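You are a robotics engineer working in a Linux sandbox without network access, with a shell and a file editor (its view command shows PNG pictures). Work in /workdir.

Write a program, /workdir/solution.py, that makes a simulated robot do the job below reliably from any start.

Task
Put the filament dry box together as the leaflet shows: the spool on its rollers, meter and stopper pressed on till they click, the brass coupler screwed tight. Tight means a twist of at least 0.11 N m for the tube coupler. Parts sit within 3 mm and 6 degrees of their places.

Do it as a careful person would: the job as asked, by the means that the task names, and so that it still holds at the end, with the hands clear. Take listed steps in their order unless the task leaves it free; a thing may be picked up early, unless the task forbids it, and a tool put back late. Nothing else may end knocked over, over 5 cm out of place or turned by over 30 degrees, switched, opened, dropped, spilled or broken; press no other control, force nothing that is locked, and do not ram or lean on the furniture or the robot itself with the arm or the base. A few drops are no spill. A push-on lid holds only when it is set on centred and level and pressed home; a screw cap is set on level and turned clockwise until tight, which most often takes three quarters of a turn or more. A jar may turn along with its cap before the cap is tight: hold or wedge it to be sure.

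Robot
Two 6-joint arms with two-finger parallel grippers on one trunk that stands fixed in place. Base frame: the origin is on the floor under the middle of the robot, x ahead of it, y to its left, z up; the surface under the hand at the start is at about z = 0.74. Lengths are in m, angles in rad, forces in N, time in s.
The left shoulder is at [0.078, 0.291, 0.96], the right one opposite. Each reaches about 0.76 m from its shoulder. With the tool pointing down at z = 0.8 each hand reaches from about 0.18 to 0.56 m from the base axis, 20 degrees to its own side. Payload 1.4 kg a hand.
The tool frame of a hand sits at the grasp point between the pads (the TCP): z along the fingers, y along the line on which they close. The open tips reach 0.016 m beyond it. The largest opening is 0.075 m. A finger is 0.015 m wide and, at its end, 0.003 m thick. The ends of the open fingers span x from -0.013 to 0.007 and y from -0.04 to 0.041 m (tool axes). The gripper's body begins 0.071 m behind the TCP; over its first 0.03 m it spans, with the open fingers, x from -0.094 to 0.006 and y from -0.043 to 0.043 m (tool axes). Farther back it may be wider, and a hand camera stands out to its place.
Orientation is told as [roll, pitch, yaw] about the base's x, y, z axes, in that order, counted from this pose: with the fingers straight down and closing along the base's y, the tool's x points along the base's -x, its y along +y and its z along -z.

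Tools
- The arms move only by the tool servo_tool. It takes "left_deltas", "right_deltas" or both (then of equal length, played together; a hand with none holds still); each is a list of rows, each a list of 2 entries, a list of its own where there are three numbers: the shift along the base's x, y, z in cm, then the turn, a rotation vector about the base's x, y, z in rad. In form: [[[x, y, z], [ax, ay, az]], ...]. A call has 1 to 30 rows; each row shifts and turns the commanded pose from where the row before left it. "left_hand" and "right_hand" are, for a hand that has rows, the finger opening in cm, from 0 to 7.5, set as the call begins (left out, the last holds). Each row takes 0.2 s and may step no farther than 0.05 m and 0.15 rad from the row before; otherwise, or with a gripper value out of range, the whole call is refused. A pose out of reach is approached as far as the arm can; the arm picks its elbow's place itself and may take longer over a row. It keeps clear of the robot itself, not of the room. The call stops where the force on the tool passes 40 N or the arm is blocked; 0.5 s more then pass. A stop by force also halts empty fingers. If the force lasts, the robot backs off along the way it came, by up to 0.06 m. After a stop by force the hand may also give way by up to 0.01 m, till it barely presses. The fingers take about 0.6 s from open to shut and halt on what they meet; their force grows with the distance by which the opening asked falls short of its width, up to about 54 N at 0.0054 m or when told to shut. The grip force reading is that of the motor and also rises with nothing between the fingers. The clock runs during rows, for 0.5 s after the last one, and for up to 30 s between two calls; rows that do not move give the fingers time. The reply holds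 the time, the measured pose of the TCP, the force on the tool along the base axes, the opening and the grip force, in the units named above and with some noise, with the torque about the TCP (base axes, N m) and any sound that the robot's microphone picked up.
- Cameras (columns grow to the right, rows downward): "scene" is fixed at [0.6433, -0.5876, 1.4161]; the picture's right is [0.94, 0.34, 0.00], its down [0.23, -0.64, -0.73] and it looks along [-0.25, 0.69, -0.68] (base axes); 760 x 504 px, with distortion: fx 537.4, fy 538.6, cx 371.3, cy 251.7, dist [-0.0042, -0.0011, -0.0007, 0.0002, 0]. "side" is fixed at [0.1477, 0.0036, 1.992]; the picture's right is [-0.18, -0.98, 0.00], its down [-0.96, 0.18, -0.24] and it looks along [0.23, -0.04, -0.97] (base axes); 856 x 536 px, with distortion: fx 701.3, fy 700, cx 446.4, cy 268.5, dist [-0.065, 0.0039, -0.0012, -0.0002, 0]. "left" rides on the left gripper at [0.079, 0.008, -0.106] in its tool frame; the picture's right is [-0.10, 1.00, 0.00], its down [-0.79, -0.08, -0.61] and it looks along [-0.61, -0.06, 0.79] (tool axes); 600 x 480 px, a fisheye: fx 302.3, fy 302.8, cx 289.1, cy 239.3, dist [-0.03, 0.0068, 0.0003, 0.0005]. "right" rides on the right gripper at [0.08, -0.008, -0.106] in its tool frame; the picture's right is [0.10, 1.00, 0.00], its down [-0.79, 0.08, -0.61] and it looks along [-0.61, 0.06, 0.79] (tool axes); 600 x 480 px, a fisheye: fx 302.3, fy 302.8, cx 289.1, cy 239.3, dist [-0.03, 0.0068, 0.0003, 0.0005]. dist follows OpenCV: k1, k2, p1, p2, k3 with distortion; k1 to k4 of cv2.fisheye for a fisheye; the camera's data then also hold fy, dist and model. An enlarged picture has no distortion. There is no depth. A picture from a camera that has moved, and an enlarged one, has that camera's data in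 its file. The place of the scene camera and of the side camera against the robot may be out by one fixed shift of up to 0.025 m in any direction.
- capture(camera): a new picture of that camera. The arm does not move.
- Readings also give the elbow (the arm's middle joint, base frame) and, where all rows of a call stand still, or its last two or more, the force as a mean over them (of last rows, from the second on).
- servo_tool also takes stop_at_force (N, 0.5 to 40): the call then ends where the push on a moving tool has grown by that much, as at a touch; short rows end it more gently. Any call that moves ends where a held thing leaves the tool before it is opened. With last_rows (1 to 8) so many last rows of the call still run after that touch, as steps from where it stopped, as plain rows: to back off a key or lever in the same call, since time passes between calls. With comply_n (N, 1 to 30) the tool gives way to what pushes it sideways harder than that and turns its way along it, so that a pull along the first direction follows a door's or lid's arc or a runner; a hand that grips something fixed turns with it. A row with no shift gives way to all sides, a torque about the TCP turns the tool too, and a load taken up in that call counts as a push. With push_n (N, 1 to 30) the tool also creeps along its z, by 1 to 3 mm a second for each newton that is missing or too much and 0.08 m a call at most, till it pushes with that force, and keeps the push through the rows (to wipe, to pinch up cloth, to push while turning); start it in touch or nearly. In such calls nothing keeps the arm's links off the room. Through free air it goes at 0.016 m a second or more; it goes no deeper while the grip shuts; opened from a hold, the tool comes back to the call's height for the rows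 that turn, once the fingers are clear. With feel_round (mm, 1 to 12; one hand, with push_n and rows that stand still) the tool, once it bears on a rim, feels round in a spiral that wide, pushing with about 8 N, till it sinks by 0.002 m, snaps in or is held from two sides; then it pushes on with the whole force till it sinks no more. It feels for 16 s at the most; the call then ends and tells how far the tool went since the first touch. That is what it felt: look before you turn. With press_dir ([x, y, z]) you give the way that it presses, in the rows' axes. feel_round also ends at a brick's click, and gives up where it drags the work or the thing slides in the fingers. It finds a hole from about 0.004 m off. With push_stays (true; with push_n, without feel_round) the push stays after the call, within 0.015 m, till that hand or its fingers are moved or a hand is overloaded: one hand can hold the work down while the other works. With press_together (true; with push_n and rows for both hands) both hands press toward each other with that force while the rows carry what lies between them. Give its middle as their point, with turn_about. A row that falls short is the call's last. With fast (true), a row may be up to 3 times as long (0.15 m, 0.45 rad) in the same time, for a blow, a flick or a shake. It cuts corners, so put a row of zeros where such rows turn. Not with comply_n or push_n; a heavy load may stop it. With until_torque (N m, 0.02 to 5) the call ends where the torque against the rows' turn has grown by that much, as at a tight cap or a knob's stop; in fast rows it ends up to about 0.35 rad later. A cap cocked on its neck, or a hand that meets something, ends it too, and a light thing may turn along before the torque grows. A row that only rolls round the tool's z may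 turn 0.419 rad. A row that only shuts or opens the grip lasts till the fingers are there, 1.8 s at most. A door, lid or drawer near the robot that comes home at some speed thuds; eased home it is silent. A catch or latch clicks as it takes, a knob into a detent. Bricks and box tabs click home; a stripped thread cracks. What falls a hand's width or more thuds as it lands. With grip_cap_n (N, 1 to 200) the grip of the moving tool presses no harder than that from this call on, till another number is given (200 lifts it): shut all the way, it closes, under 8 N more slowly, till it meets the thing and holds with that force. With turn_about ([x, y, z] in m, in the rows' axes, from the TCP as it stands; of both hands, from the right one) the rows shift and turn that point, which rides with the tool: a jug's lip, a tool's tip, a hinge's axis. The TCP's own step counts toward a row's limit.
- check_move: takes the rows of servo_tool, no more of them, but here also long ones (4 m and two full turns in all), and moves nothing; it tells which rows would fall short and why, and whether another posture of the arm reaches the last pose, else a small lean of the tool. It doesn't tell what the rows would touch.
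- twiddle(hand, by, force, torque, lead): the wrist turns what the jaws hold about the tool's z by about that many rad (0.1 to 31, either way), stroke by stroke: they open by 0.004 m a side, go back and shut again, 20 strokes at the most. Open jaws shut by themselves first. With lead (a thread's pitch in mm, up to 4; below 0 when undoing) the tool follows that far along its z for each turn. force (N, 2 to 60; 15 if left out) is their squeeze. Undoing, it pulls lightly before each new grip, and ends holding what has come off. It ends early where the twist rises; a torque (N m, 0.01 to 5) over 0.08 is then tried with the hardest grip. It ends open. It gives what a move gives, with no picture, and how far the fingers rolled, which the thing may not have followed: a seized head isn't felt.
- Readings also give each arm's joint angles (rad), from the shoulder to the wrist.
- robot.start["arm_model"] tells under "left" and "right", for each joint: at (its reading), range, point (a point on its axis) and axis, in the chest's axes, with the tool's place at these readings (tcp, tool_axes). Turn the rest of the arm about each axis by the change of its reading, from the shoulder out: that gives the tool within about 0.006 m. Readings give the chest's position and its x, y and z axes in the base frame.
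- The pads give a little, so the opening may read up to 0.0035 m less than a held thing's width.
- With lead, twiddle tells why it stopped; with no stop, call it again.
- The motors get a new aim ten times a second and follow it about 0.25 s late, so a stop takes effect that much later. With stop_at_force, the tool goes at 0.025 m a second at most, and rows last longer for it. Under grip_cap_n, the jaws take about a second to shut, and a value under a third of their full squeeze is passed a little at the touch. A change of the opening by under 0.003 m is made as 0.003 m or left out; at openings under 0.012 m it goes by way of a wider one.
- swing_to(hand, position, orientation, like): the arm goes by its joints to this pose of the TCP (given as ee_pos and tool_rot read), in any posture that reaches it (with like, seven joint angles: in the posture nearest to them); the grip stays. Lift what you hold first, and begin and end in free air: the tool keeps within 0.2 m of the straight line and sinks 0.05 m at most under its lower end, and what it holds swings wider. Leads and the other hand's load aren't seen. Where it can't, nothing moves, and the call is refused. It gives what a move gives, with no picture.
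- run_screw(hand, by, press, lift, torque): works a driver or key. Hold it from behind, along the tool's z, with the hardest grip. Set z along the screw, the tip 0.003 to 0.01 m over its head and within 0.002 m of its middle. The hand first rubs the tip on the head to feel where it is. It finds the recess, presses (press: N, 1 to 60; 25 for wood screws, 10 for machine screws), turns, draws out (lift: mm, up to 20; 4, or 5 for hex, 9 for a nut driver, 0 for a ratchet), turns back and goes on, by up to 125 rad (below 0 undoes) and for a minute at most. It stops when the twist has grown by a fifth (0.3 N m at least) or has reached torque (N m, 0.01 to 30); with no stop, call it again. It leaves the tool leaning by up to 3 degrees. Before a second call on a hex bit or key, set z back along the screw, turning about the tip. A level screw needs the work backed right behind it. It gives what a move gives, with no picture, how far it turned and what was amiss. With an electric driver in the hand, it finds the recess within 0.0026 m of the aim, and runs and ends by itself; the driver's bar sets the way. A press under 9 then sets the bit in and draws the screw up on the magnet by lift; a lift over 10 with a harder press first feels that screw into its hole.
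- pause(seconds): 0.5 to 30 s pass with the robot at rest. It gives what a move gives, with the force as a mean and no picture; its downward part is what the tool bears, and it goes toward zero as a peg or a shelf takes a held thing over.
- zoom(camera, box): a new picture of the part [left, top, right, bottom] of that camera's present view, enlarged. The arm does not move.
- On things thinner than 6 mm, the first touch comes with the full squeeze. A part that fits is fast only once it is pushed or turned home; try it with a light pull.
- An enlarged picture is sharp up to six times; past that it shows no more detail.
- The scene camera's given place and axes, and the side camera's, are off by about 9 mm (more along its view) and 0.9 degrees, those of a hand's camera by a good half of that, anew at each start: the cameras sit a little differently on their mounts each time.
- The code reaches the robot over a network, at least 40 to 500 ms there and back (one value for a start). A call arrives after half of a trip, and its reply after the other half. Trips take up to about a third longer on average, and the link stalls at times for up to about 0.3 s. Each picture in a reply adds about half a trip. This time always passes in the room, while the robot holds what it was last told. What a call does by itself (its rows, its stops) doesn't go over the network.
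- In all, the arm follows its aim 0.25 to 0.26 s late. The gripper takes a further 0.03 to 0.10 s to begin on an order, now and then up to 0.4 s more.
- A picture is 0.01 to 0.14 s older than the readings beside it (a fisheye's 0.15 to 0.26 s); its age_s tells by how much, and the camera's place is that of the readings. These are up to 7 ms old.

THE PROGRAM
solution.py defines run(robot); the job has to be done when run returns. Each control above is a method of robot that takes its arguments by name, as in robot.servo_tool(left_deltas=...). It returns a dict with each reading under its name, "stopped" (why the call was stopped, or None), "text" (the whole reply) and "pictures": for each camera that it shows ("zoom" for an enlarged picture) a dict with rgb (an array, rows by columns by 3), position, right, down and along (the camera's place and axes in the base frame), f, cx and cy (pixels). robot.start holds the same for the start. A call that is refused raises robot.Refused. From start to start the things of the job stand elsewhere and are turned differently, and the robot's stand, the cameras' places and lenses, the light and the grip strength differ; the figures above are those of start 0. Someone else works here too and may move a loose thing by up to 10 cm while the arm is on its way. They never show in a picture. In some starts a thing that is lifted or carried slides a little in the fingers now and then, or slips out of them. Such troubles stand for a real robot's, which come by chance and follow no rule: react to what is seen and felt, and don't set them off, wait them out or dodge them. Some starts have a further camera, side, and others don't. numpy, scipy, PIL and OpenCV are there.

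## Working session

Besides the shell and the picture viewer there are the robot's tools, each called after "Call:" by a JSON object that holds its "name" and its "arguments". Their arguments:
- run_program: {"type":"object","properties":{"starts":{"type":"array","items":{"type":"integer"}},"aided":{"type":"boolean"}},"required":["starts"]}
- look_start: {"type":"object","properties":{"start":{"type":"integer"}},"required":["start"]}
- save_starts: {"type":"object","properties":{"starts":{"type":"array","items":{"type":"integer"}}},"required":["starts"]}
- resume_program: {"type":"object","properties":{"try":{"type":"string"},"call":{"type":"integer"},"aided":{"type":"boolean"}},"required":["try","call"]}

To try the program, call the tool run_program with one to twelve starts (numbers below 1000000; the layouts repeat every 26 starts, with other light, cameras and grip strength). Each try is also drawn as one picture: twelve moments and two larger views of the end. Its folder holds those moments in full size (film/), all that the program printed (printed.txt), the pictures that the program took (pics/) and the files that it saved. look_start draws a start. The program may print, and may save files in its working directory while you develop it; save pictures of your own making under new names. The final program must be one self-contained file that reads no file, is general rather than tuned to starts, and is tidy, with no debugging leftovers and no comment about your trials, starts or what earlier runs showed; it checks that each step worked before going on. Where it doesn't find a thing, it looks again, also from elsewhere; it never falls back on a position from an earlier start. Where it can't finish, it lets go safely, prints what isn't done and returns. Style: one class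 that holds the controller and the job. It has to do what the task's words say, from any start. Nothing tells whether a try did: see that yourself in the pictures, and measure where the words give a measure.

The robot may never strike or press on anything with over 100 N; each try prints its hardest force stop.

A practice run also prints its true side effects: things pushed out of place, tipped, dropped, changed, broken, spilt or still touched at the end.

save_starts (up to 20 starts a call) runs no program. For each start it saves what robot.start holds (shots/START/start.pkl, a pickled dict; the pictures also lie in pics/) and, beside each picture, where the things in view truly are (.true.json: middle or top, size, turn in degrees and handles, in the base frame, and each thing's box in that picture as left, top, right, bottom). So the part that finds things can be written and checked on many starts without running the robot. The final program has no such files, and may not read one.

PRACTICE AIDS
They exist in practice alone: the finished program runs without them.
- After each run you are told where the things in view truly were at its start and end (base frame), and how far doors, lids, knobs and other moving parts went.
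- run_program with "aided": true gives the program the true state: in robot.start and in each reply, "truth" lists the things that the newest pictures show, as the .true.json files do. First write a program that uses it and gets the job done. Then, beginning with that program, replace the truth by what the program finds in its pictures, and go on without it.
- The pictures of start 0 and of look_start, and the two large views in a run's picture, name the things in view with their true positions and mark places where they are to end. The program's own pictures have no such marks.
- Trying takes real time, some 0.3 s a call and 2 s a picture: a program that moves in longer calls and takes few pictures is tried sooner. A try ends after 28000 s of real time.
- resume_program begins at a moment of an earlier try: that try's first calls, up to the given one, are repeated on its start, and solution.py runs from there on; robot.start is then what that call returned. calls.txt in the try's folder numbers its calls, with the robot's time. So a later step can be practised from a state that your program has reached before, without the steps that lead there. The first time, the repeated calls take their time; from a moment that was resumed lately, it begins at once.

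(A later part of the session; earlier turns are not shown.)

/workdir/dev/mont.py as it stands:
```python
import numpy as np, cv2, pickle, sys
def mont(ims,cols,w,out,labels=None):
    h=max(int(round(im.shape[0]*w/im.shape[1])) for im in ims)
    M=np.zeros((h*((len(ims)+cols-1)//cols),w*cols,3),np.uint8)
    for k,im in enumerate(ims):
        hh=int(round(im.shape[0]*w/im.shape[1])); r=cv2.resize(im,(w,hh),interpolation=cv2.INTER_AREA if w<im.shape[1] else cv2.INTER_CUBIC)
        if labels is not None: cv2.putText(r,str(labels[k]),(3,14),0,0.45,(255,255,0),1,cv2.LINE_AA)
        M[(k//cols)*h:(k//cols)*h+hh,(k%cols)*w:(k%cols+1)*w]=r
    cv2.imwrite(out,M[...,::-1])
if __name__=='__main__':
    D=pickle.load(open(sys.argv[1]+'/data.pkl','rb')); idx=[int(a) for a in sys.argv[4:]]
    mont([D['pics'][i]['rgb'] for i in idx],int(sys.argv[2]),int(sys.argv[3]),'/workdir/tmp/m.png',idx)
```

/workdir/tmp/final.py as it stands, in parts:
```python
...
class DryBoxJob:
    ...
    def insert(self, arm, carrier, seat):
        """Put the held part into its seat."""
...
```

Call:
{"name": "run_program", "arguments": {"starts": [152,153,154,155,156,157,158,159,160,161,162,163]}}

```text
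start 152: the program ran to its end; ended at 1167 s after 684 calls; force stops 0; side effects: none; picture: runs/050_start152/film.png
truly, at the start (base frame, m): roller base middle [0.454, -0.126, 0.76], turned -9.0 degrees; spool roller middle [0.293, -0.44, 0.753], turned 31.0 degrees; desiccant cartridge middle [0.493, -0.252, 0.775], turned 121.0 degrees; spool roller middle [0.427, -0.488, 0.75], turned 90.0 degrees; desiccant cartridge middle [0.248, -0.145, 0.775], turned -4.0 degrees; sample spool middle [0.463, -0.358, 0.809], turned -93.0 degrees; clear hood middle [0.442, 0.056, 0.829], turned 54.0 degrees; humidity meter middle [0.394, -0.293, 0.754], turned -98.0 degrees; outlet stopper middle [0.264, -0.271, 0.754], turned -121.0 degrees; tube coupler middle [0.306, 0.072, 0.755], turned 162.0 degrees; roller rest middle [0.307, -0.346, 0.752], turned -93.0 degrees; dry box kit board middle [0.393, -0.155, 0.743], turned -93.0 degrees; spool cradle middle [0.463, -0.358, 0.753], turned -93.0 degrees; folded blue t-shirt middle [0.405, 0.295, 0.771], turned -89.0 degrees; folded blue t-shirt middle [0.415, 0.299, 0.75], turned -91.0 degrees; dry box leaflet middle [0.694, -0.151, 0.873], turned -88.0 degrees
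truly, at the end (base frame, m): roller base middle [0.459, -0.124, 0.76], turned -12.0 degrees; spool roller middle [0.495, -0.131, 0.768], turned 168.0 degrees; desiccant cartridge middle [0.383, -0.109, 0.783], turned -12.0 degrees; spool roller middle [0.423, -0.116, 0.768], turned 168.0 degrees; desiccant cartridge middle [0.535, -0.14, 0.783], turned -12.0 degrees; sample spool middle [0.459, -0.125, 0.825], turned -12.0 degrees; clear hood middle [0.46, -0.124, 0.837], turned -12.0 degrees; humidity meter middle [0.399, -0.111, 0.905], turned -11.0 degrees; outlet stopper middle [0.5, -0.156, 0.905], turned -14.0 degrees; tube coupler middle [0.537, -0.125, 0.906], turned -140.0 degrees; roller rest middle [0.308, -0.346, 0.752], turned -93.0 degrees; blue t-shirt middle [0.438, -0.649, 0.777], its own corners (two of the hem, then the upper outer ends) [[0.414, -0.678, 0.745], [0.425, -0.619, 0.745], [0.408, -0.56, 0.745], [0.484, -0.695, 0.745]], the middle of its top edge [0.452, -0.622, 0.804], 19% lying open; folded blue t-shirt middle [0.405, 0.295, 0.771], turned -89.0 degrees; shirt basket middle [0.43, -0.64, 0.77], turned -90.0 degrees; folded blue t-shirt middle [0.415, 0.299, 0.75], turned -91.0 degrees; spool cradle middle [0.463, -0.359, 0.753], turned -93.0 degrees
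Trying again: the stopper is not where it was.
The dry box is put together.

start 153: the program ran to its end; ended at 1552 s after 743 calls; force stops 0; side effects: none; picture: runs/050_start153/film.png
truly, at the start (base frame, m): roller base middle [0.39, -0.061, 0.76], turned -91.0 degrees; spool roller middle [0.417, -0.367, 0.75], turned -80.0 degrees; desiccant cartridge middle [0.489, -0.076, 0.775], turned -81.0 degrees; spool roller middle [0.288, -0.326, 0.756], turned 70.0 degrees; desiccant cartridge middle [0.226, 0.114, 0.775], turned -66.0 degrees; sample spool middle [0.437, -0.262, 0.809], turned -91.0 degrees; clear hood middle [0.411, 0.138, 0.829], turned -162.0 degrees; humidity meter middle [0.226, 0.005, 0.754], turned 9.0 degrees; outlet stopper middle [0.195, -0.201, 0.748], turned -89.0 degrees; tube coupler middle [0.237, 0.197, 0.755], turned 130.0 degrees; dry box kit board middle [0.36, -0.06, 0.743], turned -91.0 degrees; roller rest middle [0.281, -0.254, 0.752], turned -91.0 degrees; spool cradle middle [0.437, -0.262, 0.753], turned -91.0 degrees; folded blue t-shirt middle [0.355, 0.395, 0.771], turned -89.0 degrees; dry box leaflet middle [0.644, -0.132, 0.873], turned -90.0 degrees; folded blue t-shirt middle [0.365, 0.4, 0.75], turned -91.0 degrees
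truly, at the end (base frame, m): roller base middle [0.389, -0.062, 0.76], turned -92.0 degrees; spool roller middle [0.389, -0.099, 0.768], turned -92.0 degrees; desiccant cartridge middle [0.388, -0.14, 0.783], turned -92.0 degrees; spool roller middle [0.391, -0.026, 0.768], turned 88.0 degrees; desiccant cartridge middle [0.392, 0.015, 0.783], turned -92.0 degrees; sample spool middle [0.389, -0.062, 0.825], turned -92.0 degrees; clear hood middle [0.39, -0.062, 0.837], turned -92.0 degrees; humidity meter middle [0.392, 0.0, 0.905], turned -96.0 degrees; outlet stopper middle [0.366, -0.108, 0.905], turned 49.0 degrees; tube coupler middle [0.403, -0.139, 0.906], turned -19.0 degrees; blue t-shirt middle [0.388, -0.549, 0.777], its own corners (two of the hem, then the upper outer ends) [[0.364, -0.578, 0.745], [0.375, -0.519, 0.745], [0.358, -0.46, 0.745], [0.434, -0.595, 0.745]], the middle of its top edge [0.402, -0.522, 0.804], 19% lying open; shirt basket middle [0.38, -0.54, 0.77], turned -90.0 degrees; folded blue t-shirt middle [0.355, 0.395, 0.771], turned -89.0 degrees; folded blue t-shirt middle [0.365, 0.4, 0.75], turned -91.0 degrees; roller rest middle [0.281, -0.255, 0.752], turned -91.0 degrees; spool cradle middle [0.437, -0.262, 0.753], turned -91.0 degrees
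Trying again: the left arm was stopped (out of reach).
Trying again: the left arm was stopped (out of reach).
Trying again: the left arm doesn't reach there.
Trying again: the left arm was stopped (out of reach).
Trying again: the left arm was stopped (out of reach).
Trying again: the left arm was stopped (out of reach).
Trying again: the meter slipped out of the fingers.
Trying again: the left arm was stopped (out of reach).
The dry box is put together.

start 154: the program ran to its end; ended at 1451 s after 781 calls; force stops 0; side effects: none; picture: runs/050_start154/film.png
truly, at the start (base frame, m): roller base middle [0.486, -0.096, 0.76], turned -89.0 degrees; spool roller middle [0.349, -0.379, 0.754], turned -11.0 degrees; desiccant cartridge middle [0.583, -0.195, 0.775], turned -86.0 degrees; spool roller middle [0.456, -0.325, 0.756], turned 98.0 degrees; desiccant cartridge middle [0.378, -0.149, 0.775], turned 7.0 degrees; sample spool middle [0.538, -0.295, 0.809], turned -89.0 degrees; clear hood middle [0.515, 0.112, 0.829], turned 160.0 degrees; humidity meter middle [0.594, -0.077, 0.754], turned -95.0 degrees; outlet stopper middle [0.361, 0.102, 0.754], turned -73.0 degrees; tube coupler middle [0.293, 0.119, 0.752], turned 135.0 degrees; roller rest middle [0.382, -0.292, 0.752], turned -89.0 degrees; dry box kit board middle [0.456, -0.096, 0.743], turned -89.0 degrees; spool cradle middle [0.538, -0.295, 0.753], turned -89.0 degrees; folded blue t-shirt middle [0.455, 0.345, 0.771], turned -89.0 degrees; folded blue t-shirt middle [0.465, 0.349, 0.75], turned -91.0 degrees
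truly, at the end (base frame, m): roller base middle [0.488, -0.097, 0.76], turned -91.0 degrees; spool roller middle [0.488, -0.061, 0.768], turned -91.0 degrees; desiccant cartridge middle [0.49, -0.019, 0.783], turned -91.0 degrees; spool roller middle [0.487, -0.133, 0.768], turned 89.0 degrees; desiccant cartridge middle [0.487, -0.175, 0.783], turned -91.0 degrees; sample spool middle [0.486, -0.097, 0.825], turned -91.0 degrees; clear hood middle [0.487, -0.096, 0.837], turned 89.0 degrees; humidity meter middle [0.486, -0.158, 0.905], turned 88.0 degrees; outlet stopper middle [0.51, -0.051, 0.905], turned -42.0 degrees; tube coupler middle [0.473, -0.02, 0.906], turned -6.0 degrees; folded blue t-shirt middle [0.455, 0.345, 0.771], turned -89.0 degrees; blue t-shirt middle [0.488, -0.599, 0.777], its own corners (two of the hem, then the upper outer ends) [[0.464, -0.628, 0.745], [0.475, -0.569, 0.745], [0.458, -0.51, 0.745], [0.534, -0.645, 0.745]], the middle of its top edge [0.502, -0.572, 0.804], 19% lying open; shirt basket middle [0.48, -0.59, 0.77], turned -90.0 degrees; roller rest middle [0.383, -0.292, 0.752], turned -89.0 degrees; folded blue t-shirt middle [0.465, 0.349, 0.75], turned -91.0 degrees; spool cradle middle [0.538, -0.295, 0.753], turned -90.0 degrees
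The dry box is put together.

start 155: the program ran to its end; ended at 1387 s after 728 calls; force stops 0; side effects: none; picture: runs/050_start155/film.png
truly, at the start (base frame, m): roller base middle [0.492, -0.097, 0.76], turned -89.0 degrees; spool roller middle [0.433, -0.422, 0.75], turned 39.0 degrees; desiccant cartridge middle [0.597, 0.002, 0.775], turned 78.0 degrees; spool roller middle [0.349, -0.38, 0.754], turned -167.0 degrees; desiccant cartridge middle [0.579, -0.158, 0.775], turned 13.0 degrees; sample spool middle [0.544, -0.297, 0.809], turned -89.0 degrees; clear hood middle [0.485, 0.108, 0.829], turned 1.0 degrees; humidity meter middle [0.3, -0.26, 0.752], turned 30.0 degrees; outlet stopper middle [0.325, 0.16, 0.754], turned 155.0 degrees; tube coupler middle [0.393, -0.205, 0.755], turned 168.0 degrees; dry box kit board middle [0.462, -0.098, 0.743], turned -89.0 degrees; roller rest middle [0.388, -0.293, 0.752], turned -89.0 degrees; folded blue t-shirt middle [0.455, 0.345, 0.771], turned -89.0 degrees; folded blue t-shirt middle [0.465, 0.35, 0.75], turned -91.0 degrees; spool cradle middle [0.544, -0.297, 0.753], turned -89.0 degrees
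truly, at the end (base frame, m): roller base middle [0.493, -0.1, 0.76], turned -90.0 degrees; spool roller middle [0.494, -0.063, 0.768], turned 90.0 degrees; desiccant cartridge middle [0.494, -0.022, 0.783], turned 89.0 degrees; spool roller middle [0.493, -0.136, 0.768], turned -90.0 degrees; desiccant cartridge middle [0.493, -0.178, 0.783], turned -90.0 degrees; sample spool middle [0.495, -0.1, 0.825], turned -90.0 degrees; clear hood middle [0.494, -0.101, 0.837], turned -90.0 degrees; humidity meter middle [0.495, -0.039, 0.905], turned -91.0 degrees; outlet stopper middle [0.472, -0.146, 0.905], turned 67.0 degrees; tube coupler middle [0.51, -0.177, 0.906], turned -132.0 degrees; blue t-shirt middle [0.488, -0.599, 0.777], its own corners (two of the hem, then the upper outer ends) [[0.464, -0.628, 0.745], [0.475, -0.569, 0.745], [0.458, -0.51, 0.745], [0.534, -0.645, 0.745]], the middle of its top edge [0.502, -0.572, 0.804], 19% lying open; shirt basket middle [0.48, -0.59, 0.77], turned -90.0 degrees; roller rest middle [0.388, -0.294, 0.752], turned -89.0 degrees; folded blue t-shirt middle [0.455, 0.345, 0.771], turned -89.0 degrees; folded blue t-shirt middle [0.465, 0.35, 0.75], turned -91.0 degrees; spool cradle middle [0.545, -0.297, 0.753], turned -89.0 degrees
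The dry box is put together.

start 156: the program ran to its end; ended at 1385 s after 691 calls; force stops 0; side effects: none; picture: runs/050_start156/film.png
truly, at the start (base frame, m): roller base middle [0.49, -0.05, 0.76], turned -90.0 degrees; spool roller middle [0.379, -0.318, 0.756], turned -105.0 degrees; desiccant cartridge middle [0.601, -0.12, 0.775], turned -166.0 degrees; spool roller middle [0.384, -0.276, 0.759], turned -90.0 degrees; desiccant cartridge middle [0.413, 0.071, 0.775], turned -9.0 degrees; sample spool middle [0.54, -0.25, 0.809], turned -90.0 degrees; clear hood middle [0.485, 0.155, 0.829], turned 0.0 degrees; humidity meter middle [0.296, -0.262, 0.752], turned -25.0 degrees; outlet stopper middle [0.583, -0.058, 0.754], turned 7.0 degrees; tube coupler middle [0.363, -0.029, 0.755], turned -176.0 degrees; roller rest middle [0.384, -0.245, 0.752], turned -90.0 degrees; dry box kit board middle [0.46, -0.05, 0.743], turned -90.0 degrees; spool cradle middle [0.54, -0.25, 0.753], turned -90.0 degrees; folded blue t-shirt middle [0.455, 0.395, 0.771], turned -89.0 degrees; folded blue t-shirt middle [0.465, 0.399, 0.75], turned -91.0 degrees
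truly, at the end (base frame, m): roller base middle [0.49, -0.05, 0.76], turned -90.0 degrees; spool roller middle [0.491, -0.086, 0.768], turned -90.0 degrees; desiccant cartridge middle [0.489, 0.027, 0.783], turned -90.0 degrees; spool roller middle [0.49, -0.014, 0.768], turned -90.0 degrees; desiccant cartridge middle [0.491, -0.127, 0.783], turned -90.0 degrees; sample spool middle [0.491, -0.05, 0.825], turned 90.0 degrees; clear hood middle [0.489, -0.049, 0.837], turned 90.0 degrees; humidity meter middle [0.489, -0.111, 0.905], turned 90.0 degrees; outlet stopper middle [0.511, -0.003, 0.905], turned 132.0 degrees; tube coupler middle [0.473, 0.027, 0.906], turned 64.0 degrees; folded blue t-shirt middle [0.455, 0.395, 0.771], turned -89.0 degrees; blue t-shirt middle [0.488, -0.549, 0.777], its own corners (two of the hem, then the upper outer ends) [[0.464, -0.578, 0.745], [0.475, -0.519, 0.745], [0.458, -0.46, 0.745], [0.534, -0.595, 0.745]], the middle of its top edge [0.502, -0.522, 0.804], 19% lying open; shirt basket middle [0.48, -0.54, 0.77], turned -90.0 degrees; roller rest middle [0.384, -0.247, 0.752], turned -90.0 degrees; spool cradle middle [0.543, -0.25, 0.753], turned -89.0 degrees
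Trying again: the spool slipped out of the fingers.
The dry box is put together.

start 157: the program ran to its end; ended at 1230 s after 653 calls; force stops 0; side effects: none; picture: runs/050_start157/film.png
truly, at the start (base frame, m): roller base middle [0.443, 0.008, 0.76], turned -89.0 degrees; spool roller middle [0.35, -0.192, 0.758], turned 84.0 degrees; desiccant cartridge middle [0.535, -0.031, 0.775], turned -39.0 degrees; spool roller middle [0.363, -0.267, 0.756], turned -100.0 degrees; desiccant cartridge middle [0.218, -0.053, 0.751], turned 44.0 degrees; sample spool middle [0.451, -0.317, 0.8], turned 51.0 degrees; clear hood middle [0.464, 0.2, 0.829], turned -4.0 degrees; humidity meter middle [0.282, 0.122, 0.754], turned -3.0 degrees; outlet stopper middle [0.53, 0.104, 0.754], turned -149.0 degrees; tube coupler middle [0.292, 0.019, 0.755], turned -153.0 degrees; roller rest middle [0.34, -0.189, 0.752], turned -90.0 degrees; dry box kit board middle [0.413, 0.008, 0.743], turned -89.0 degrees; folded blue t-shirt middle [0.405, 0.445, 0.771], turned -89.0 degrees; folded blue t-shirt middle [0.415, 0.45, 0.75], turned -91.0 degrees; spool cradle middle [0.497, -0.182, 0.753], turned -89.0 degrees
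truly, at the end (base frame, m): roller base middle [0.444, 0.008, 0.76], turned -89.0 degrees; spool roller middle [0.444, 0.045, 0.768], turned 91.0 degrees; desiccant cartridge middle [0.445, -0.07, 0.783], turned -89.0 degrees; spool roller middle [0.443, -0.028, 0.768], turned -89.0 degrees; desiccant cartridge middle [0.443, 0.086, 0.783], turned 92.0 degrees; clear hood middle [0.443, 0.009, 0.837], turned 91.0 degrees; humidity meter middle [0.443, -0.053, 0.905], turned 91.0 degrees; outlet stopper middle [0.464, 0.055, 0.905], turned -155.0 degrees; tube coupler middle [0.426, 0.085, 0.906], turned 122.0 degrees; folded blue t-shirt middle [0.405, 0.445, 0.771], turned -89.0 degrees; folded blue t-shirt middle [0.415, 0.45, 0.75], turned -91.0 degrees; blue t-shirt middle [0.438, -0.502, 0.777], its own corners (two of the hem, then the upper outer ends) [[0.414, -0.531, 0.745], [0.425, -0.472, 0.745], [0.408, -0.412, 0.745], [0.484, -0.547, 0.745]], the middle of its top edge [0.452, -0.475, 0.804], 19% lying open; shirt basket middle [0.43, -0.492, 0.77], turned -90.0 degrees; roller rest middle [0.34, -0.198, 0.752], turned -90.0 degrees
The dry box is put together.

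start 158: the program ran to its end; ended at 1373 s after 737 calls; force stops 0; side effects: none; picture: runs/050_start158/film.png
truly, at the start (base frame, m): roller base middle [0.49, 0.0, 0.76], turned -90.0 degrees; spool roller middle [0.434, -0.288, 0.754], turned -63.0 degrees; desiccant cartridge middle [0.605, -0.006, 0.775], turned 165.0 degrees; spool roller middle [0.385, -0.176, 0.759], turned -172.0 degrees; desiccant cartridge middle [0.293, -0.129, 0.773], turned -120.0 degrees; sample spool middle [0.54, -0.2, 0.809], turned -90.0 degrees; clear hood middle [0.376, 0.259, 0.828], turned 4.0 degrees; humidity meter middle [0.327, 0.027, 0.754], turned 113.0 degrees; outlet stopper middle [0.54, 0.278, 0.754], turned 123.0 degrees; tube coupler middle [0.32, 0.088, 0.755], turned 81.0 degrees; blue t-shirt middle [0.488, -0.499, 0.777], its own corners (two of the hem, then the upper outer ends) [[0.464, -0.528, 0.745], [0.475, -0.469, 0.745], [0.458, -0.41, 0.745], [0.534, -0.545, 0.745]], the middle of its top edge [0.502, -0.472, 0.804], 19% lying open; shirt basket middle [0.48, -0.49, 0.77], turned -90.0 degrees; dry box kit board middle [0.46, 0.0, 0.743], turned -90.0 degrees; roller rest middle [0.384, -0.195, 0.752], turned -90.0 degrees; folded blue t-shirt middle [0.455, 0.445, 0.771], turned -89.0 degrees; folded blue t-shirt middle [0.465, 0.449, 0.75], turned -91.0 degrees
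truly, at the end (base frame, m): roller base middle [0.491, -0.001, 0.76], turned -91.0 degrees; spool roller middle [0.491, -0.037, 0.768], turned -91.0 degrees; desiccant cartridge middle [0.49, -0.079, 0.783], turned 89.0 degrees; spool roller middle [0.492, 0.036, 0.768], turned 89.0 degrees; desiccant cartridge middle [0.491, 0.078, 0.783], turned -91.0 degrees; sample spool middle [0.49, -0.001, 0.825], turned 89.0 degrees; clear hood middle [0.49, 0.0, 0.837], turned 89.0 degrees; humidity meter middle [0.489, -0.062, 0.905], turned 88.0 degrees; outlet stopper middle [0.513, 0.046, 0.905], turned 165.0 degrees; tube coupler middle [0.476, 0.076, 0.906], turned 76.0 degrees; folded blue t-shirt middle [0.455, 0.445, 0.771], turned -89.0 degrees; folded blue t-shirt middle [0.465, 0.449, 0.75], turned -91.0 degrees; blue t-shirt middle [0.488, -0.499, 0.777], its own corners (two of the hem, then the upper outer ends) [[0.464, -0.528, 0.745], [0.475, -0.469, 0.745], [0.458, -0.41, 0.745], [0.534, -0.545, 0.745]], the middle of its top edge [0.502, -0.472, 0.804], 19% lying open; shirt basket middle [0.48, -0.49, 0.77], turned -90.0 degrees; roller rest middle [0.385, -0.197, 0.752], turned -90.0 degrees
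Trying again: the roller 1 slipped out of the fingers.
The dry box is put together.

start 159: the program ran to its end; ended at 1476 s after 815 calls; force stops 0; side effects: none; picture: runs/050_start159/film.png
truly, at the start (base frame, m): roller base middle [0.506, 0.067, 0.76], turned 177.0 degrees; spool roller middle [0.375, -0.303, 0.753], turned -50.0 degrees; desiccant cartridge middle [0.431, -0.1, 0.775], turned 130.0 degrees; spool roller middle [0.352, -0.219, 0.758], turned 92.0 degrees; desiccant cartridge middle [0.363, 0.095, 0.775], turned -130.0 degrees; sample spool middle [0.441, -0.322, 0.791], turned 136.0 degrees; clear hood middle [0.474, 0.208, 0.829], turned -1.0 degrees; humidity meter middle [0.552, -0.052, 0.754], turned -154.0 degrees; outlet stopper middle [0.309, 0.048, 0.754], turned -5.0 degrees; tube coupler middle [0.397, 0.3, 0.752], turned 12.0 degrees; blue t-shirt middle [0.487, -0.501, 0.777], its own corners (two of the hem, then the upper outer ends) [[0.464, -0.53, 0.745], [0.474, -0.471, 0.745], [0.458, -0.412, 0.745], [0.534, -0.546, 0.745]], the middle of its top edge [0.501, -0.475, 0.804], 19% lying open; shirt basket middle [0.48, -0.492, 0.77], turned -90.0 degrees; folded blue t-shirt middle [0.455, 0.445, 0.771], turned -89.0 degrees; dry box kit board middle [0.447, 0.003, 0.743], turned -91.0 degrees; roller rest middle [0.369, -0.191, 0.752], turned -91.0 degrees; folded blue t-shirt middle [0.465, 0.45, 0.75], turned -91.0 degrees
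truly, at the end (base frame, m): roller base middle [0.507, 0.068, 0.76], turned 177.0 degrees; desiccant cartridge middle [0.586, 0.065, 0.783], turned 177.0 degrees; spool roller middle [0.471, 0.07, 0.768], turned 177.0 degrees; desiccant cartridge middle [0.43, 0.071, 0.783], turned 177.0 degrees; sample spool middle [0.507, 0.069, 0.825], turned -3.0 degrees; clear hood middle [0.508, 0.068, 0.837], turned 176.0 degrees; humidity meter middle [0.57, 0.064, 0.905], turned 176.0 degrees; outlet stopper middle [0.463, 0.093, 0.905], turned -46.0 degrees; tube coupler middle [0.431, 0.057, 0.906], turned 140.0 degrees; folded blue t-shirt middle [0.456, 0.448, 0.771], turned -89.0 degrees; folded blue t-shirt middle [0.465, 0.451, 0.75], turned -92.0 degrees; blue t-shirt middle [0.487, -0.502, 0.777], its own corners (two of the hem, then the upper outer ends) [[0.464, -0.531, 0.745], [0.474, -0.472, 0.745], [0.458, -0.412, 0.745], [0.534, -0.547, 0.745]], the middle of its top edge [0.501, -0.476, 0.804], 19% lying open; shirt basket middle [0.479, -0.493, 0.77], turned -90.0 degrees; roller rest middle [0.369, -0.19, 0.752], turned -91.0 degrees
Trying again: the roller 1 was missed by the fingers.
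Trying again: the spool slipped out of the fingers.
The dry box is put together.

start 160: the program ran to its end; ended at 1187 s after 687 calls; force stops 0; side effects: none; picture: runs/050_start160/film.png
truly, at the start (base frame, m): roller base middle [0.486, 0.018, 0.76], turned -88.0 degrees; spool roller middle [0.472, -0.156, 0.756], turned -2.0 degrees; desiccant cartridge middle [0.583, -0.021, 0.775], turned -13.0 degrees; spool roller middle [0.445, -0.277, 0.753], turned 67.0 degrees; desiccant cartridge middle [0.33, 0.023, 0.775], turned -37.0 degrees; sample spool middle [0.542, -0.181, 0.809], turned -88.0 degrees; clear hood middle [0.475, 0.223, 0.829], turned 2.0 degrees; humidity meter middle [0.322, 0.285, 0.754], turned 134.0 degrees; outlet stopper middle [0.314, 0.135, 0.754], turned -88.0 degrees; tube coupler middle [0.385, 0.116, 0.755], turned 35.0 degrees; roller rest middle [0.386, -0.18, 0.752], turned -88.0 degrees; dry box kit board middle [0.456, 0.017, 0.743], turned -88.0 degrees; spool cradle middle [0.542, -0.181, 0.753], turned -88.0 degrees; folded blue t-shirt middle [0.455, 0.445, 0.771], turned -89.0 degrees; folded blue t-shirt middle [0.465, 0.45, 0.75], turned -91.0 degrees
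truly, at the end (base frame, m): roller base middle [0.486, 0.015, 0.76], turned -88.0 degrees; spool roller middle [0.485, 0.051, 0.768], turned -88.0 degrees; desiccant cartridge middle [0.489, -0.064, 0.783], turned -89.0 degrees; spool roller middle [0.488, -0.022, 0.768], turned 92.0 degrees; desiccant cartridge middle [0.485, 0.092, 0.783], turned 91.0 degrees; sample spool middle [0.485, 0.014, 0.825], turned 92.0 degrees; clear hood middle [0.486, 0.015, 0.837], turned 91.0 degrees; humidity meter middle [0.487, -0.047, 0.905], turned 91.0 degrees; outlet stopper middle [0.507, 0.061, 0.905], turned -75.0 degrees; tube coupler middle [0.469, 0.091, 0.906], turned -104.0 degrees; folded blue t-shirt middle [0.455, 0.445, 0.771], turned -89.0 degrees; folded blue t-shirt middle [0.465, 0.45, 0.75], turned -91.0 degrees; blue t-shirt middle [0.488, -0.499, 0.777], its own corners (two of the hem, then the upper outer ends) [[0.464, -0.528, 0.745], [0.475, -0.469, 0.745], [0.458, -0.41, 0.745], [0.534, -0.545, 0.745]], the middle of its top edge [0.502, -0.472, 0.804], 19% lying open; shirt basket middle [0.48, -0.49, 0.77], turned -90.0 degrees; roller rest middle [0.386, -0.181, 0.752], turned -88.0 degrees
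The dry box is put together.

start 161: the program ran to its end; ended at 1395 s after 704 calls; force stops 0; side effects: none; picture: runs/050_start161/film.png
truly, at the start (base frame, m): roller base middle [0.456, 0.033, 0.76], turned 12.0 degrees; spool roller middle [0.299, -0.295, 0.754], turned 42.0 degrees; desiccant cartridge middle [0.311, -0.078, 0.775], turned -109.0 degrees; spool roller middle [0.334, -0.226, 0.759], turned -88.0 degrees; desiccant cartridge middle [0.523, -0.09, 0.775], turned 101.0 degrees; sample spool middle [0.439, -0.247, 0.806], turned 125.0 degrees; clear hood middle [0.417, 0.233, 0.829], turned -19.0 degrees; humidity meter middle [0.282, 0.007, 0.754], turned 152.0 degrees; outlet stopper middle [0.283, 0.262, 0.754], turned -129.0 degrees; tube coupler middle [0.365, 0.121, 0.755], turned 14.0 degrees; roller rest middle [0.333, -0.195, 0.752], turned -88.0 degrees; dry box kit board middle [0.401, 0.003, 0.743], turned -88.0 degrees; spool cradle middle [0.489, -0.194, 0.753], turned -88.0 degrees; folded blue t-shirt middle [0.405, 0.445, 0.771], turned -89.0 degrees; folded blue t-shirt middle [0.415, 0.449, 0.75], turned -91.0 degrees
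truly, at the end (base frame, m): roller base middle [0.456, 0.031, 0.76], turned 10.0 degrees; spool roller middle [0.42, 0.025, 0.768], turned -170.0 degrees; desiccant cartridge middle [0.379, 0.017, 0.783], turned -169.0 degrees; spool roller middle [0.492, 0.038, 0.768], turned 10.0 degrees; desiccant cartridge middle [0.532, 0.044, 0.783], turned -170.0 degrees; sample spool middle [0.456, 0.03, 0.825], turned -170.0 degrees; clear hood middle [0.455, 0.031, 0.837], turned -171.0 degrees; humidity meter middle [0.516, 0.04, 0.905], turned -171.0 degrees; outlet stopper middle [0.406, 0.045, 0.905], turned -168.0 degrees; tube coupler middle [0.383, 0.003, 0.906], turned 164.0 degrees; folded blue t-shirt middle [0.405, 0.445, 0.771], turned -89.0 degrees; folded blue t-shirt middle [0.415, 0.449, 0.75], turned -91.0 degrees; blue t-shirt middle [0.438, -0.499, 0.777], its own corners (two of the hem, then the upper outer ends) [[0.414, -0.528, 0.745], [0.425, -0.469, 0.745], [0.408, -0.41, 0.745], [0.484, -0.545, 0.745]], the middle of its top edge [0.452, -0.472, 0.804], 19% lying open; shirt basket middle [0.43, -0.49, 0.77], turned -90.0 degrees; roller rest middle [0.332, -0.195, 0.752], turned -88.0 degrees
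Trying again: the spool slipped out of the fingers.
Trying again: the fingers don't come to rest at the hood.
Trying again: the hood slipped out of the fingers.
The dry box is put together.

start 162: the program ran to its end; ended at 1206 s after 662 calls; force stops 0; side effects: none; picture: runs/050_start162/film.png
truly, at the start (base frame, m): roller base middle [0.456, -0.152, 0.76], turned -90.0 degrees; spool roller middle [0.344, -0.408, 0.758], turned 137.0 degrees; desiccant cartridge middle [0.296, -0.207, 0.775], turned 45.0 degrees; spool roller middle [0.417, -0.322, 0.756], turned -177.0 degrees; desiccant cartridge middle [0.332, -0.092, 0.775], turned -51.0 degrees; sample spool middle [0.4, -0.476, 0.792], turned 140.0 degrees; clear hood middle [0.422, 0.07, 0.829], turned 137.0 degrees; humidity meter middle [0.54, -0.088, 0.754], turned 79.0 degrees; outlet stopper middle [0.29, 0.089, 0.754], turned -50.0 degrees; tube coupler middle [0.278, 0.024, 0.755], turned -177.0 degrees; roller rest middle [0.349, -0.347, 0.752], turned -90.0 degrees; dry box kit board middle [0.426, -0.152, 0.743], turned -90.0 degrees; spool cradle middle [0.505, -0.352, 0.753], turned -90.0 degrees; folded blue t-shirt middle [0.405, 0.295, 0.771], turned -89.0 degrees; folded blue t-shirt middle [0.415, 0.3, 0.75], turned -91.0 degrees
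truly, at the end (base frame, m): roller base middle [0.457, -0.155, 0.76], turned -91.0 degrees; spool roller middle [0.459, -0.118, 0.768], turned -91.0 degrees; desiccant cartridge middle [0.458, -0.077, 0.783], turned -91.0 degrees; spool roller middle [0.457, -0.191, 0.768], turned 89.0 degrees; desiccant cartridge middle [0.456, -0.232, 0.783], turned -90.0 degrees; sample spool middle [0.456, -0.155, 0.825], turned 89.0 degrees; clear hood middle [0.457, -0.155, 0.837], turned 88.0 degrees; humidity meter middle [0.455, -0.217, 0.905], turned 91.0 degrees; outlet stopper middle [0.48, -0.11, 0.905], turned -148.0 degrees; tube coupler middle [0.443, -0.079, 0.906], turned 83.0 degrees; roller rest middle [0.35, -0.347, 0.752], turned -90.0 degrees; blue t-shirt middle [0.437, -0.652, 0.777], its own corners (two of the hem, then the upper outer ends) [[0.414, -0.68, 0.745], [0.424, -0.621, 0.745], [0.407, -0.562, 0.745], [0.484, -0.696, 0.745]], the middle of its top edge [0.451, -0.625, 0.804], 19% lying open; shirt basket middle [0.429, -0.642, 0.77], turned -90.0 degrees; folded blue t-shirt middle [0.405, 0.295, 0.771], turned -89.0 degrees; folded blue t-shirt middle [0.415, 0.3, 0.75], turned -91.0 degrees; spool cradle middle [0.506, -0.352, 0.753], turned -90.0 degrees
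The dry box is put together.

start 163: the program ran to its end; ended at 1483 s after 781 calls; force stops 0; side effects: none; picture: runs/050_start163/film.png
truly, at the start (base frame, m): roller base middle [0.485, 0.049, 0.76], turned -88.0 degrees; spool roller middle [0.453, -0.257, 0.754], turned -7.0 degrees; desiccant cartridge middle [0.335, 0.003, 0.775], turned 109.0 degrees; spool roller middle [0.344, -0.143, 0.758], turned -99.0 degrees; desiccant cartridge middle [0.388, -0.059, 0.775], turned -153.0 degrees; sample spool middle [0.544, -0.285, 0.794], turned 176.0 degrees; clear hood middle [0.499, 0.232, 0.829], turned 178.0 degrees; humidity meter middle [0.352, 0.25, 0.754], turned 110.0 degrees; outlet stopper middle [0.564, -0.068, 0.754], turned -88.0 degrees; tube coupler middle [0.574, 0.093, 0.755], turned -131.0 degrees; blue t-shirt middle [0.487, -0.454, 0.776], its own corners (two of the hem, then the upper outer ends) [[0.463, -0.482, 0.745], [0.474, -0.423, 0.745], [0.459, -0.364, 0.745], [0.533, -0.5, 0.745]], the middle of its top edge [0.502, -0.427, 0.803], 19% lying open; shirt basket middle [0.479, -0.444, 0.77], turned -90.0 degrees; dry box kit board middle [0.455, 0.048, 0.743], turned -88.0 degrees; folded blue t-shirt middle [0.455, 0.495, 0.771], turned -89.0 degrees; folded blue t-shirt middle [0.465, 0.499, 0.75], turned -91.0 degrees; roller rest middle [0.387, -0.15, 0.752], turned -88.0 degrees
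truly, at the end (base frame, m): roller base middle [0.486, 0.046, 0.76], turned -88.0 degrees; spool roller middle [0.487, 0.01, 0.768], turned 92.0 degrees; desiccant cartridge middle [0.484, 0.125, 0.783], turned 92.0 degrees; spool roller middle [0.485, 0.083, 0.768], turned -88.0 degrees; desiccant cartridge middle [0.489, -0.031, 0.783], turned -88.0 degrees; sample spool middle [0.488, 0.046, 0.825], turned -88.0 degrees; clear hood middle [0.485, 0.047, 0.837], turned 92.0 degrees; humidity meter middle [0.487, -0.015, 0.905], turned 92.0 degrees; outlet stopper middle [0.505, 0.093, 0.905], turned -33.0 degrees; tube coupler middle [0.466, 0.122, 0.906], turned 69.0 degrees; folded blue t-shirt middle [0.455, 0.495, 0.771], turned -89.0 degrees; folded blue t-shirt middle [0.465, 0.499, 0.75], turned -91.0 degrees; blue t-shirt middle [0.487, -0.454, 0.776], its own corners (two of the hem, then the upper outer ends) [[0.463, -0.483, 0.745], [0.474, -0.423, 0.745], [0.459, -0.364, 0.745], [0.533, -0.5, 0.745]], the middle of its top edge [0.502, -0.428, 0.803], 19% lying open; shirt basket middle [0.479, -0.445, 0.77], turned -91.0 degrees; roller rest middle [0.387, -0.151, 0.752], turned -88.0 degrees
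The dry box is put together.
```

```bash
cd /workdir; ls runs/050_start153 | head; grep -c . runs/050_start153/calls.txt; grep -n "swing_to" runs/050_start153/calls.txt | head -20; cat runs/050_start153/printed.txt; ls runs/050_start153/pics | wc -l; cat dev/pm.py | cut -c1-200
```

```text
calls.txt
film
film.png
pics
printed.txt
solution.py
743
51:51 162.2 s swing_to
61:61 197.2 s swing_to
78:78 262.5 s swing_to
91:91 298.7 s swing_to
103:103 334.1 s swing_to
132:132 410.1 s swing_to
420:420 943.7 s swing_to
426:426 959.8 s swing_to
442:442 996.4 s swing_to
507:507 1105.8 s swing_to
Trying again: the left arm was stopped (out of reach).
Trying again: the left arm was stopped (out of reach).
Trying again: the left arm doesn't reach there.
Trying again: the left arm was stopped (out of reach).
Trying again: the left arm was stopped (out of reach).
Trying again: the left arm was stopped (out of reach).
Trying again: the meter slipped out of the fingers.
Trying again: the left arm was stopped (out of reach).
The dry box is put together.
434
"""montage of a run's own pictures: pm.py folder first last [cols w] [zoom]"""
import sys,glob,os; sys.path.insert(0,'/workdir/dev')
from mont import mont
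import cv2
a,b=map(int,sys.argv[2:4]); F=[f for f in sorted(glob.glob(sys.argv[1]+'/pics/*.png'),key=lambda f:int(os.path.basename(f).split('_')[0])) if a<=int(os.path.basename(f).split('_')[0])<=b and (len(sys.
mont([cv2.imread(f)[...,::-1] for f in F],int(sys.argv[4]),int(sys.argv[5]),'/workdir/tmp/m.png',[os.path.basename(f)[:-4] for f in F])
```

View /workdir/runs/050_start157/film.png

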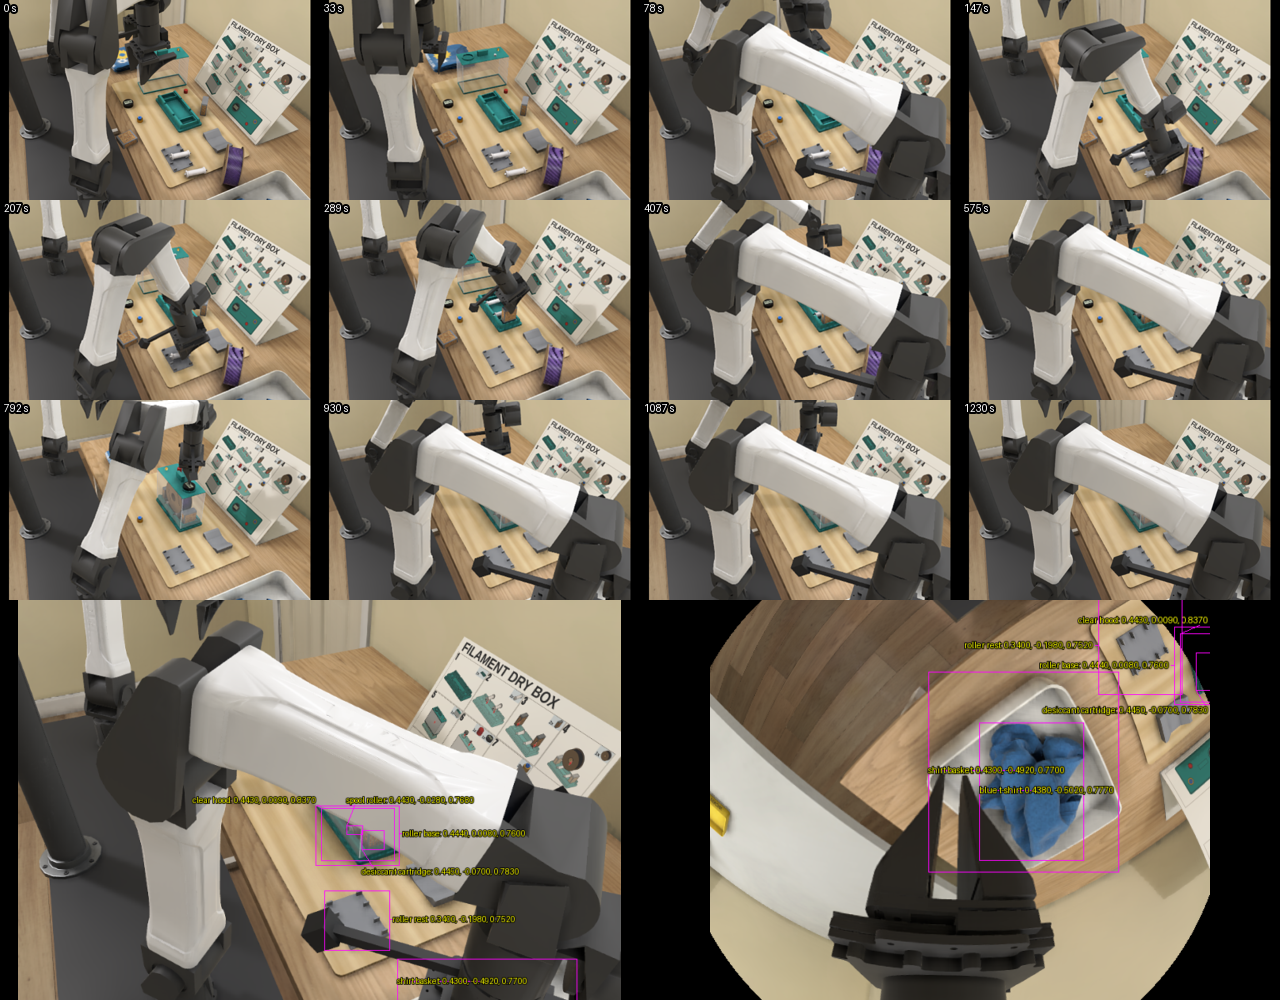

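View /workdir/runs/050_start153/film.png

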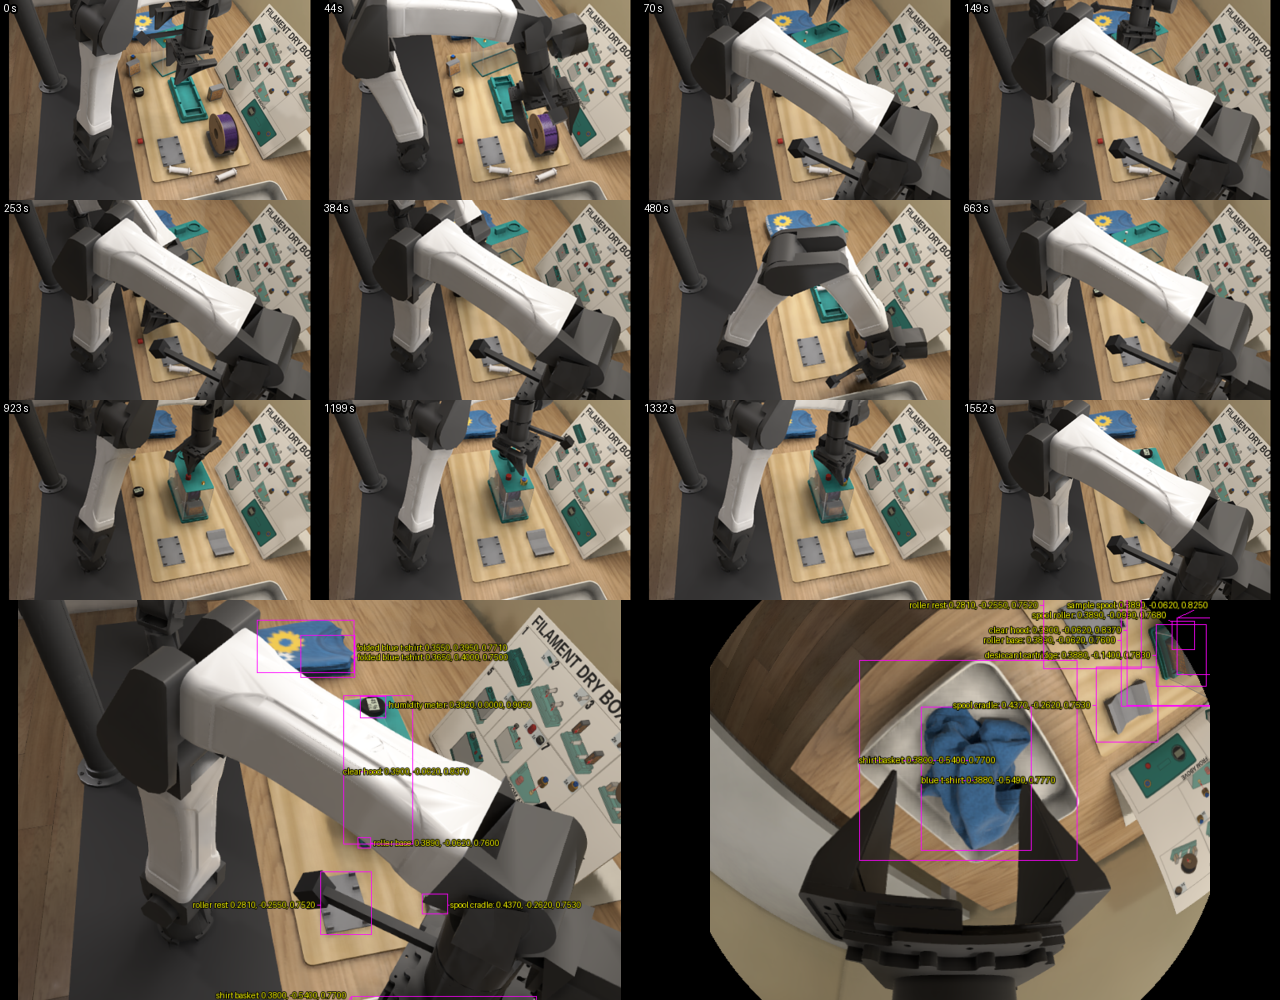

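```bash
cd /workdir; for s in 157 159; do ls runs/050_start$s/pics | grep png | sort -n | awk '{printf "%s ",$1}' | sed 's/\.png//g' | cut -c1-1500; echo; done | cut -c1-200; grep -n "capture\|zoom" runs/050_start157/calls.txt | awk -F'[: ]' '{printf "%s:%d ",$2,$3}' | cut -c1-1800
```

```text
000_left 000_right 000_scene 000_side 003_right 005_zoom 006_right 009_zoom 010_right 014_right 016_right 020_right 022_right 026_right 028_left 031_zoom 033_left 036_zoom 037_left 040_left 043_left 0

000_left 000_right 000_scene 000_side 003_right 006_zoom 007_right 010_zoom 011_right 015_zoom 016_right 019_zoom 020_right 023_zoom 024_right 027_right 030_right 033_left 037_zoom 038_left 041_zoom 0

2:5 4:9 5:10 7:15 8:16 10:22 12:27 14:32 16:37 18:43 20:58 22:63 23:64 25:70 26:72 28:78 30:84 32:89 34:92 36:96 40:139 43:143 47:149 49:154 50:155 52:157 53:157 55:159 56:159 61:166 62:167 64:169 65:169 71:176 72:176 77:183 78:183 82:189 84:196 87:200 95:211 97:218 98:218 100:220 101:220 107:227 108:227 110:229 111:229 116:235 117:235 122:242 123:242 127:247 129:254 133:259 139:267 141:273 142:274 144:276 145:278 148:280 149:282 154:287 155:288 160:295 161:296 165:301 167:309 170:312 173:317 175:322 182:333 184:342 187:346 190:350 193:361 200:372 204:389 208:394 212:401 214:407 215:409 217:410 218:412 224:418 225:420 227:422 228:423 233:429 234:431 238:436 241:445 242:445 243:446 244:446 245:448 249:469 252:474 255:479 257:486 258:488 260:491 261:493 263:496 264:498 269:505 270:507 272:510 273:512 277:518 278:520 282:526 286:546 287:548 288:549 289:551 291:560 295:570 299:579 301:589 302:593 304:595 305:598 307:601 308:605 310:607 311:610 313:612 314:615 319:621 320:624 326:632 327:635 331:641 333:649 336:654 344:664 346:670 347:671 349:675 350:676 353:679 354:681 357:686 358:687 362:692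 364:697 378:717 381:726 385:732 388:737 391:746 392:746 394:748 395:749 398:752 399:752 402:756 403:756 407:762 411:778 422:797 426:816 431:823 435:830 437:837 438:839 440:841 441:843 447:852 448:853 453:861 454:863 457:868 458:870 474:898 477:909 480:913 503:953 506:964 510:969 533:1009 536:1020 539:1024 564:1067 567:1079 570:1082 594:1125 597:1136 600:1140 630:1188 633:1199 636:1203 646:1217 648:1221 649:1222 650:1222 651:1223 652:1224 
```

```bash
cd /workdir; cat > tmp/pk.py <<'E'
"""montage of the program's pictures nearest to some robot times: pk.py folder t1 t2 ... (kind 'w' whole)"""
import sys,glob,os,json; sys.path.insert(0,'/workdir/dev')
from mont import mont
import cv2
ims=[];labs=[]
for spec in sys.argv[3:]:
    s,ts=spec.split(':'); f='/workdir/runs/'+s
    calls=[l.split() for l in open(f+'/calls.txt') if 'capture' in l or 'zoom' in l]
    F=[p for p in sorted(glob.glob(f+'/pics/*.png'),key=lambda f:int(os.path.basename(f).split('_')[0])) if not os.path.basename(p).startswith('000_')]
    assert len(F)==len(calls),(len(F),len(calls))
    for t in ts.split(','):
        k=min(range(len(calls)),key=lambda i:abs(float(calls[i][1])-float(t)))
        ims.append(cv2.imread(F[k])[...,::-1]); labs.append(f'{s[4:]} {calls[k][1]}s')
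mont(ims,int(sys.argv[1]),int(sys.argv[2]),'/workdir/tmp/m.png',labs)
E
grep "capture\|zoom" runs/050_start159/calls.txt | awk '{printf "%d ",$2}' | cut -c1-900; python3 tmp/pk.py 4 320 050_start157:526,546,551,598,641,1217 050_start159:420,480,540,600,700,1465
```

```text
5 10 11 15 17 27 29 34 37 40 44 49 55 67 74 75 80 82 91 98 102 106 111 151 156 169 173 177 180 204 209 215 222 223 224 225 231 232 238 239 242 242 249 249 253 253 258 259 261 261 264 264 266 266 273 273 278 300 306 316 328 340 349 355 366 373 373 375 375 381 381 388 388 393 394 400 400 405 421 426 432 437 439 441 442 448 449 455 457 462 469 474 479 484 485 488 489 491 493 498 499 501 502 507 509 514 522 522 523 523 525 530 536 542 569 575 577 581 604 609 613 619 621 624 626 630 632 640 642 647 649 656 664 665 667 668 682 686 694 709 722 736 741 746 754 757 759 761 764 767 769 770 771 772 779 779 782 784 789 792 794 794 801 801 806 809 810 813 820 822 829 832 838 841 844 846 855 858 863 873 878 885 892 893 896 897 899 900 904 905 912 914 937 944 951 957 962 964 966 967 976 977 984 985 991 992 999 1004 1025 1031 1038 1045 1059 1060 1062 1063 1069 1070 1073 1074 1086 1097 1102 1142 1153 115
```

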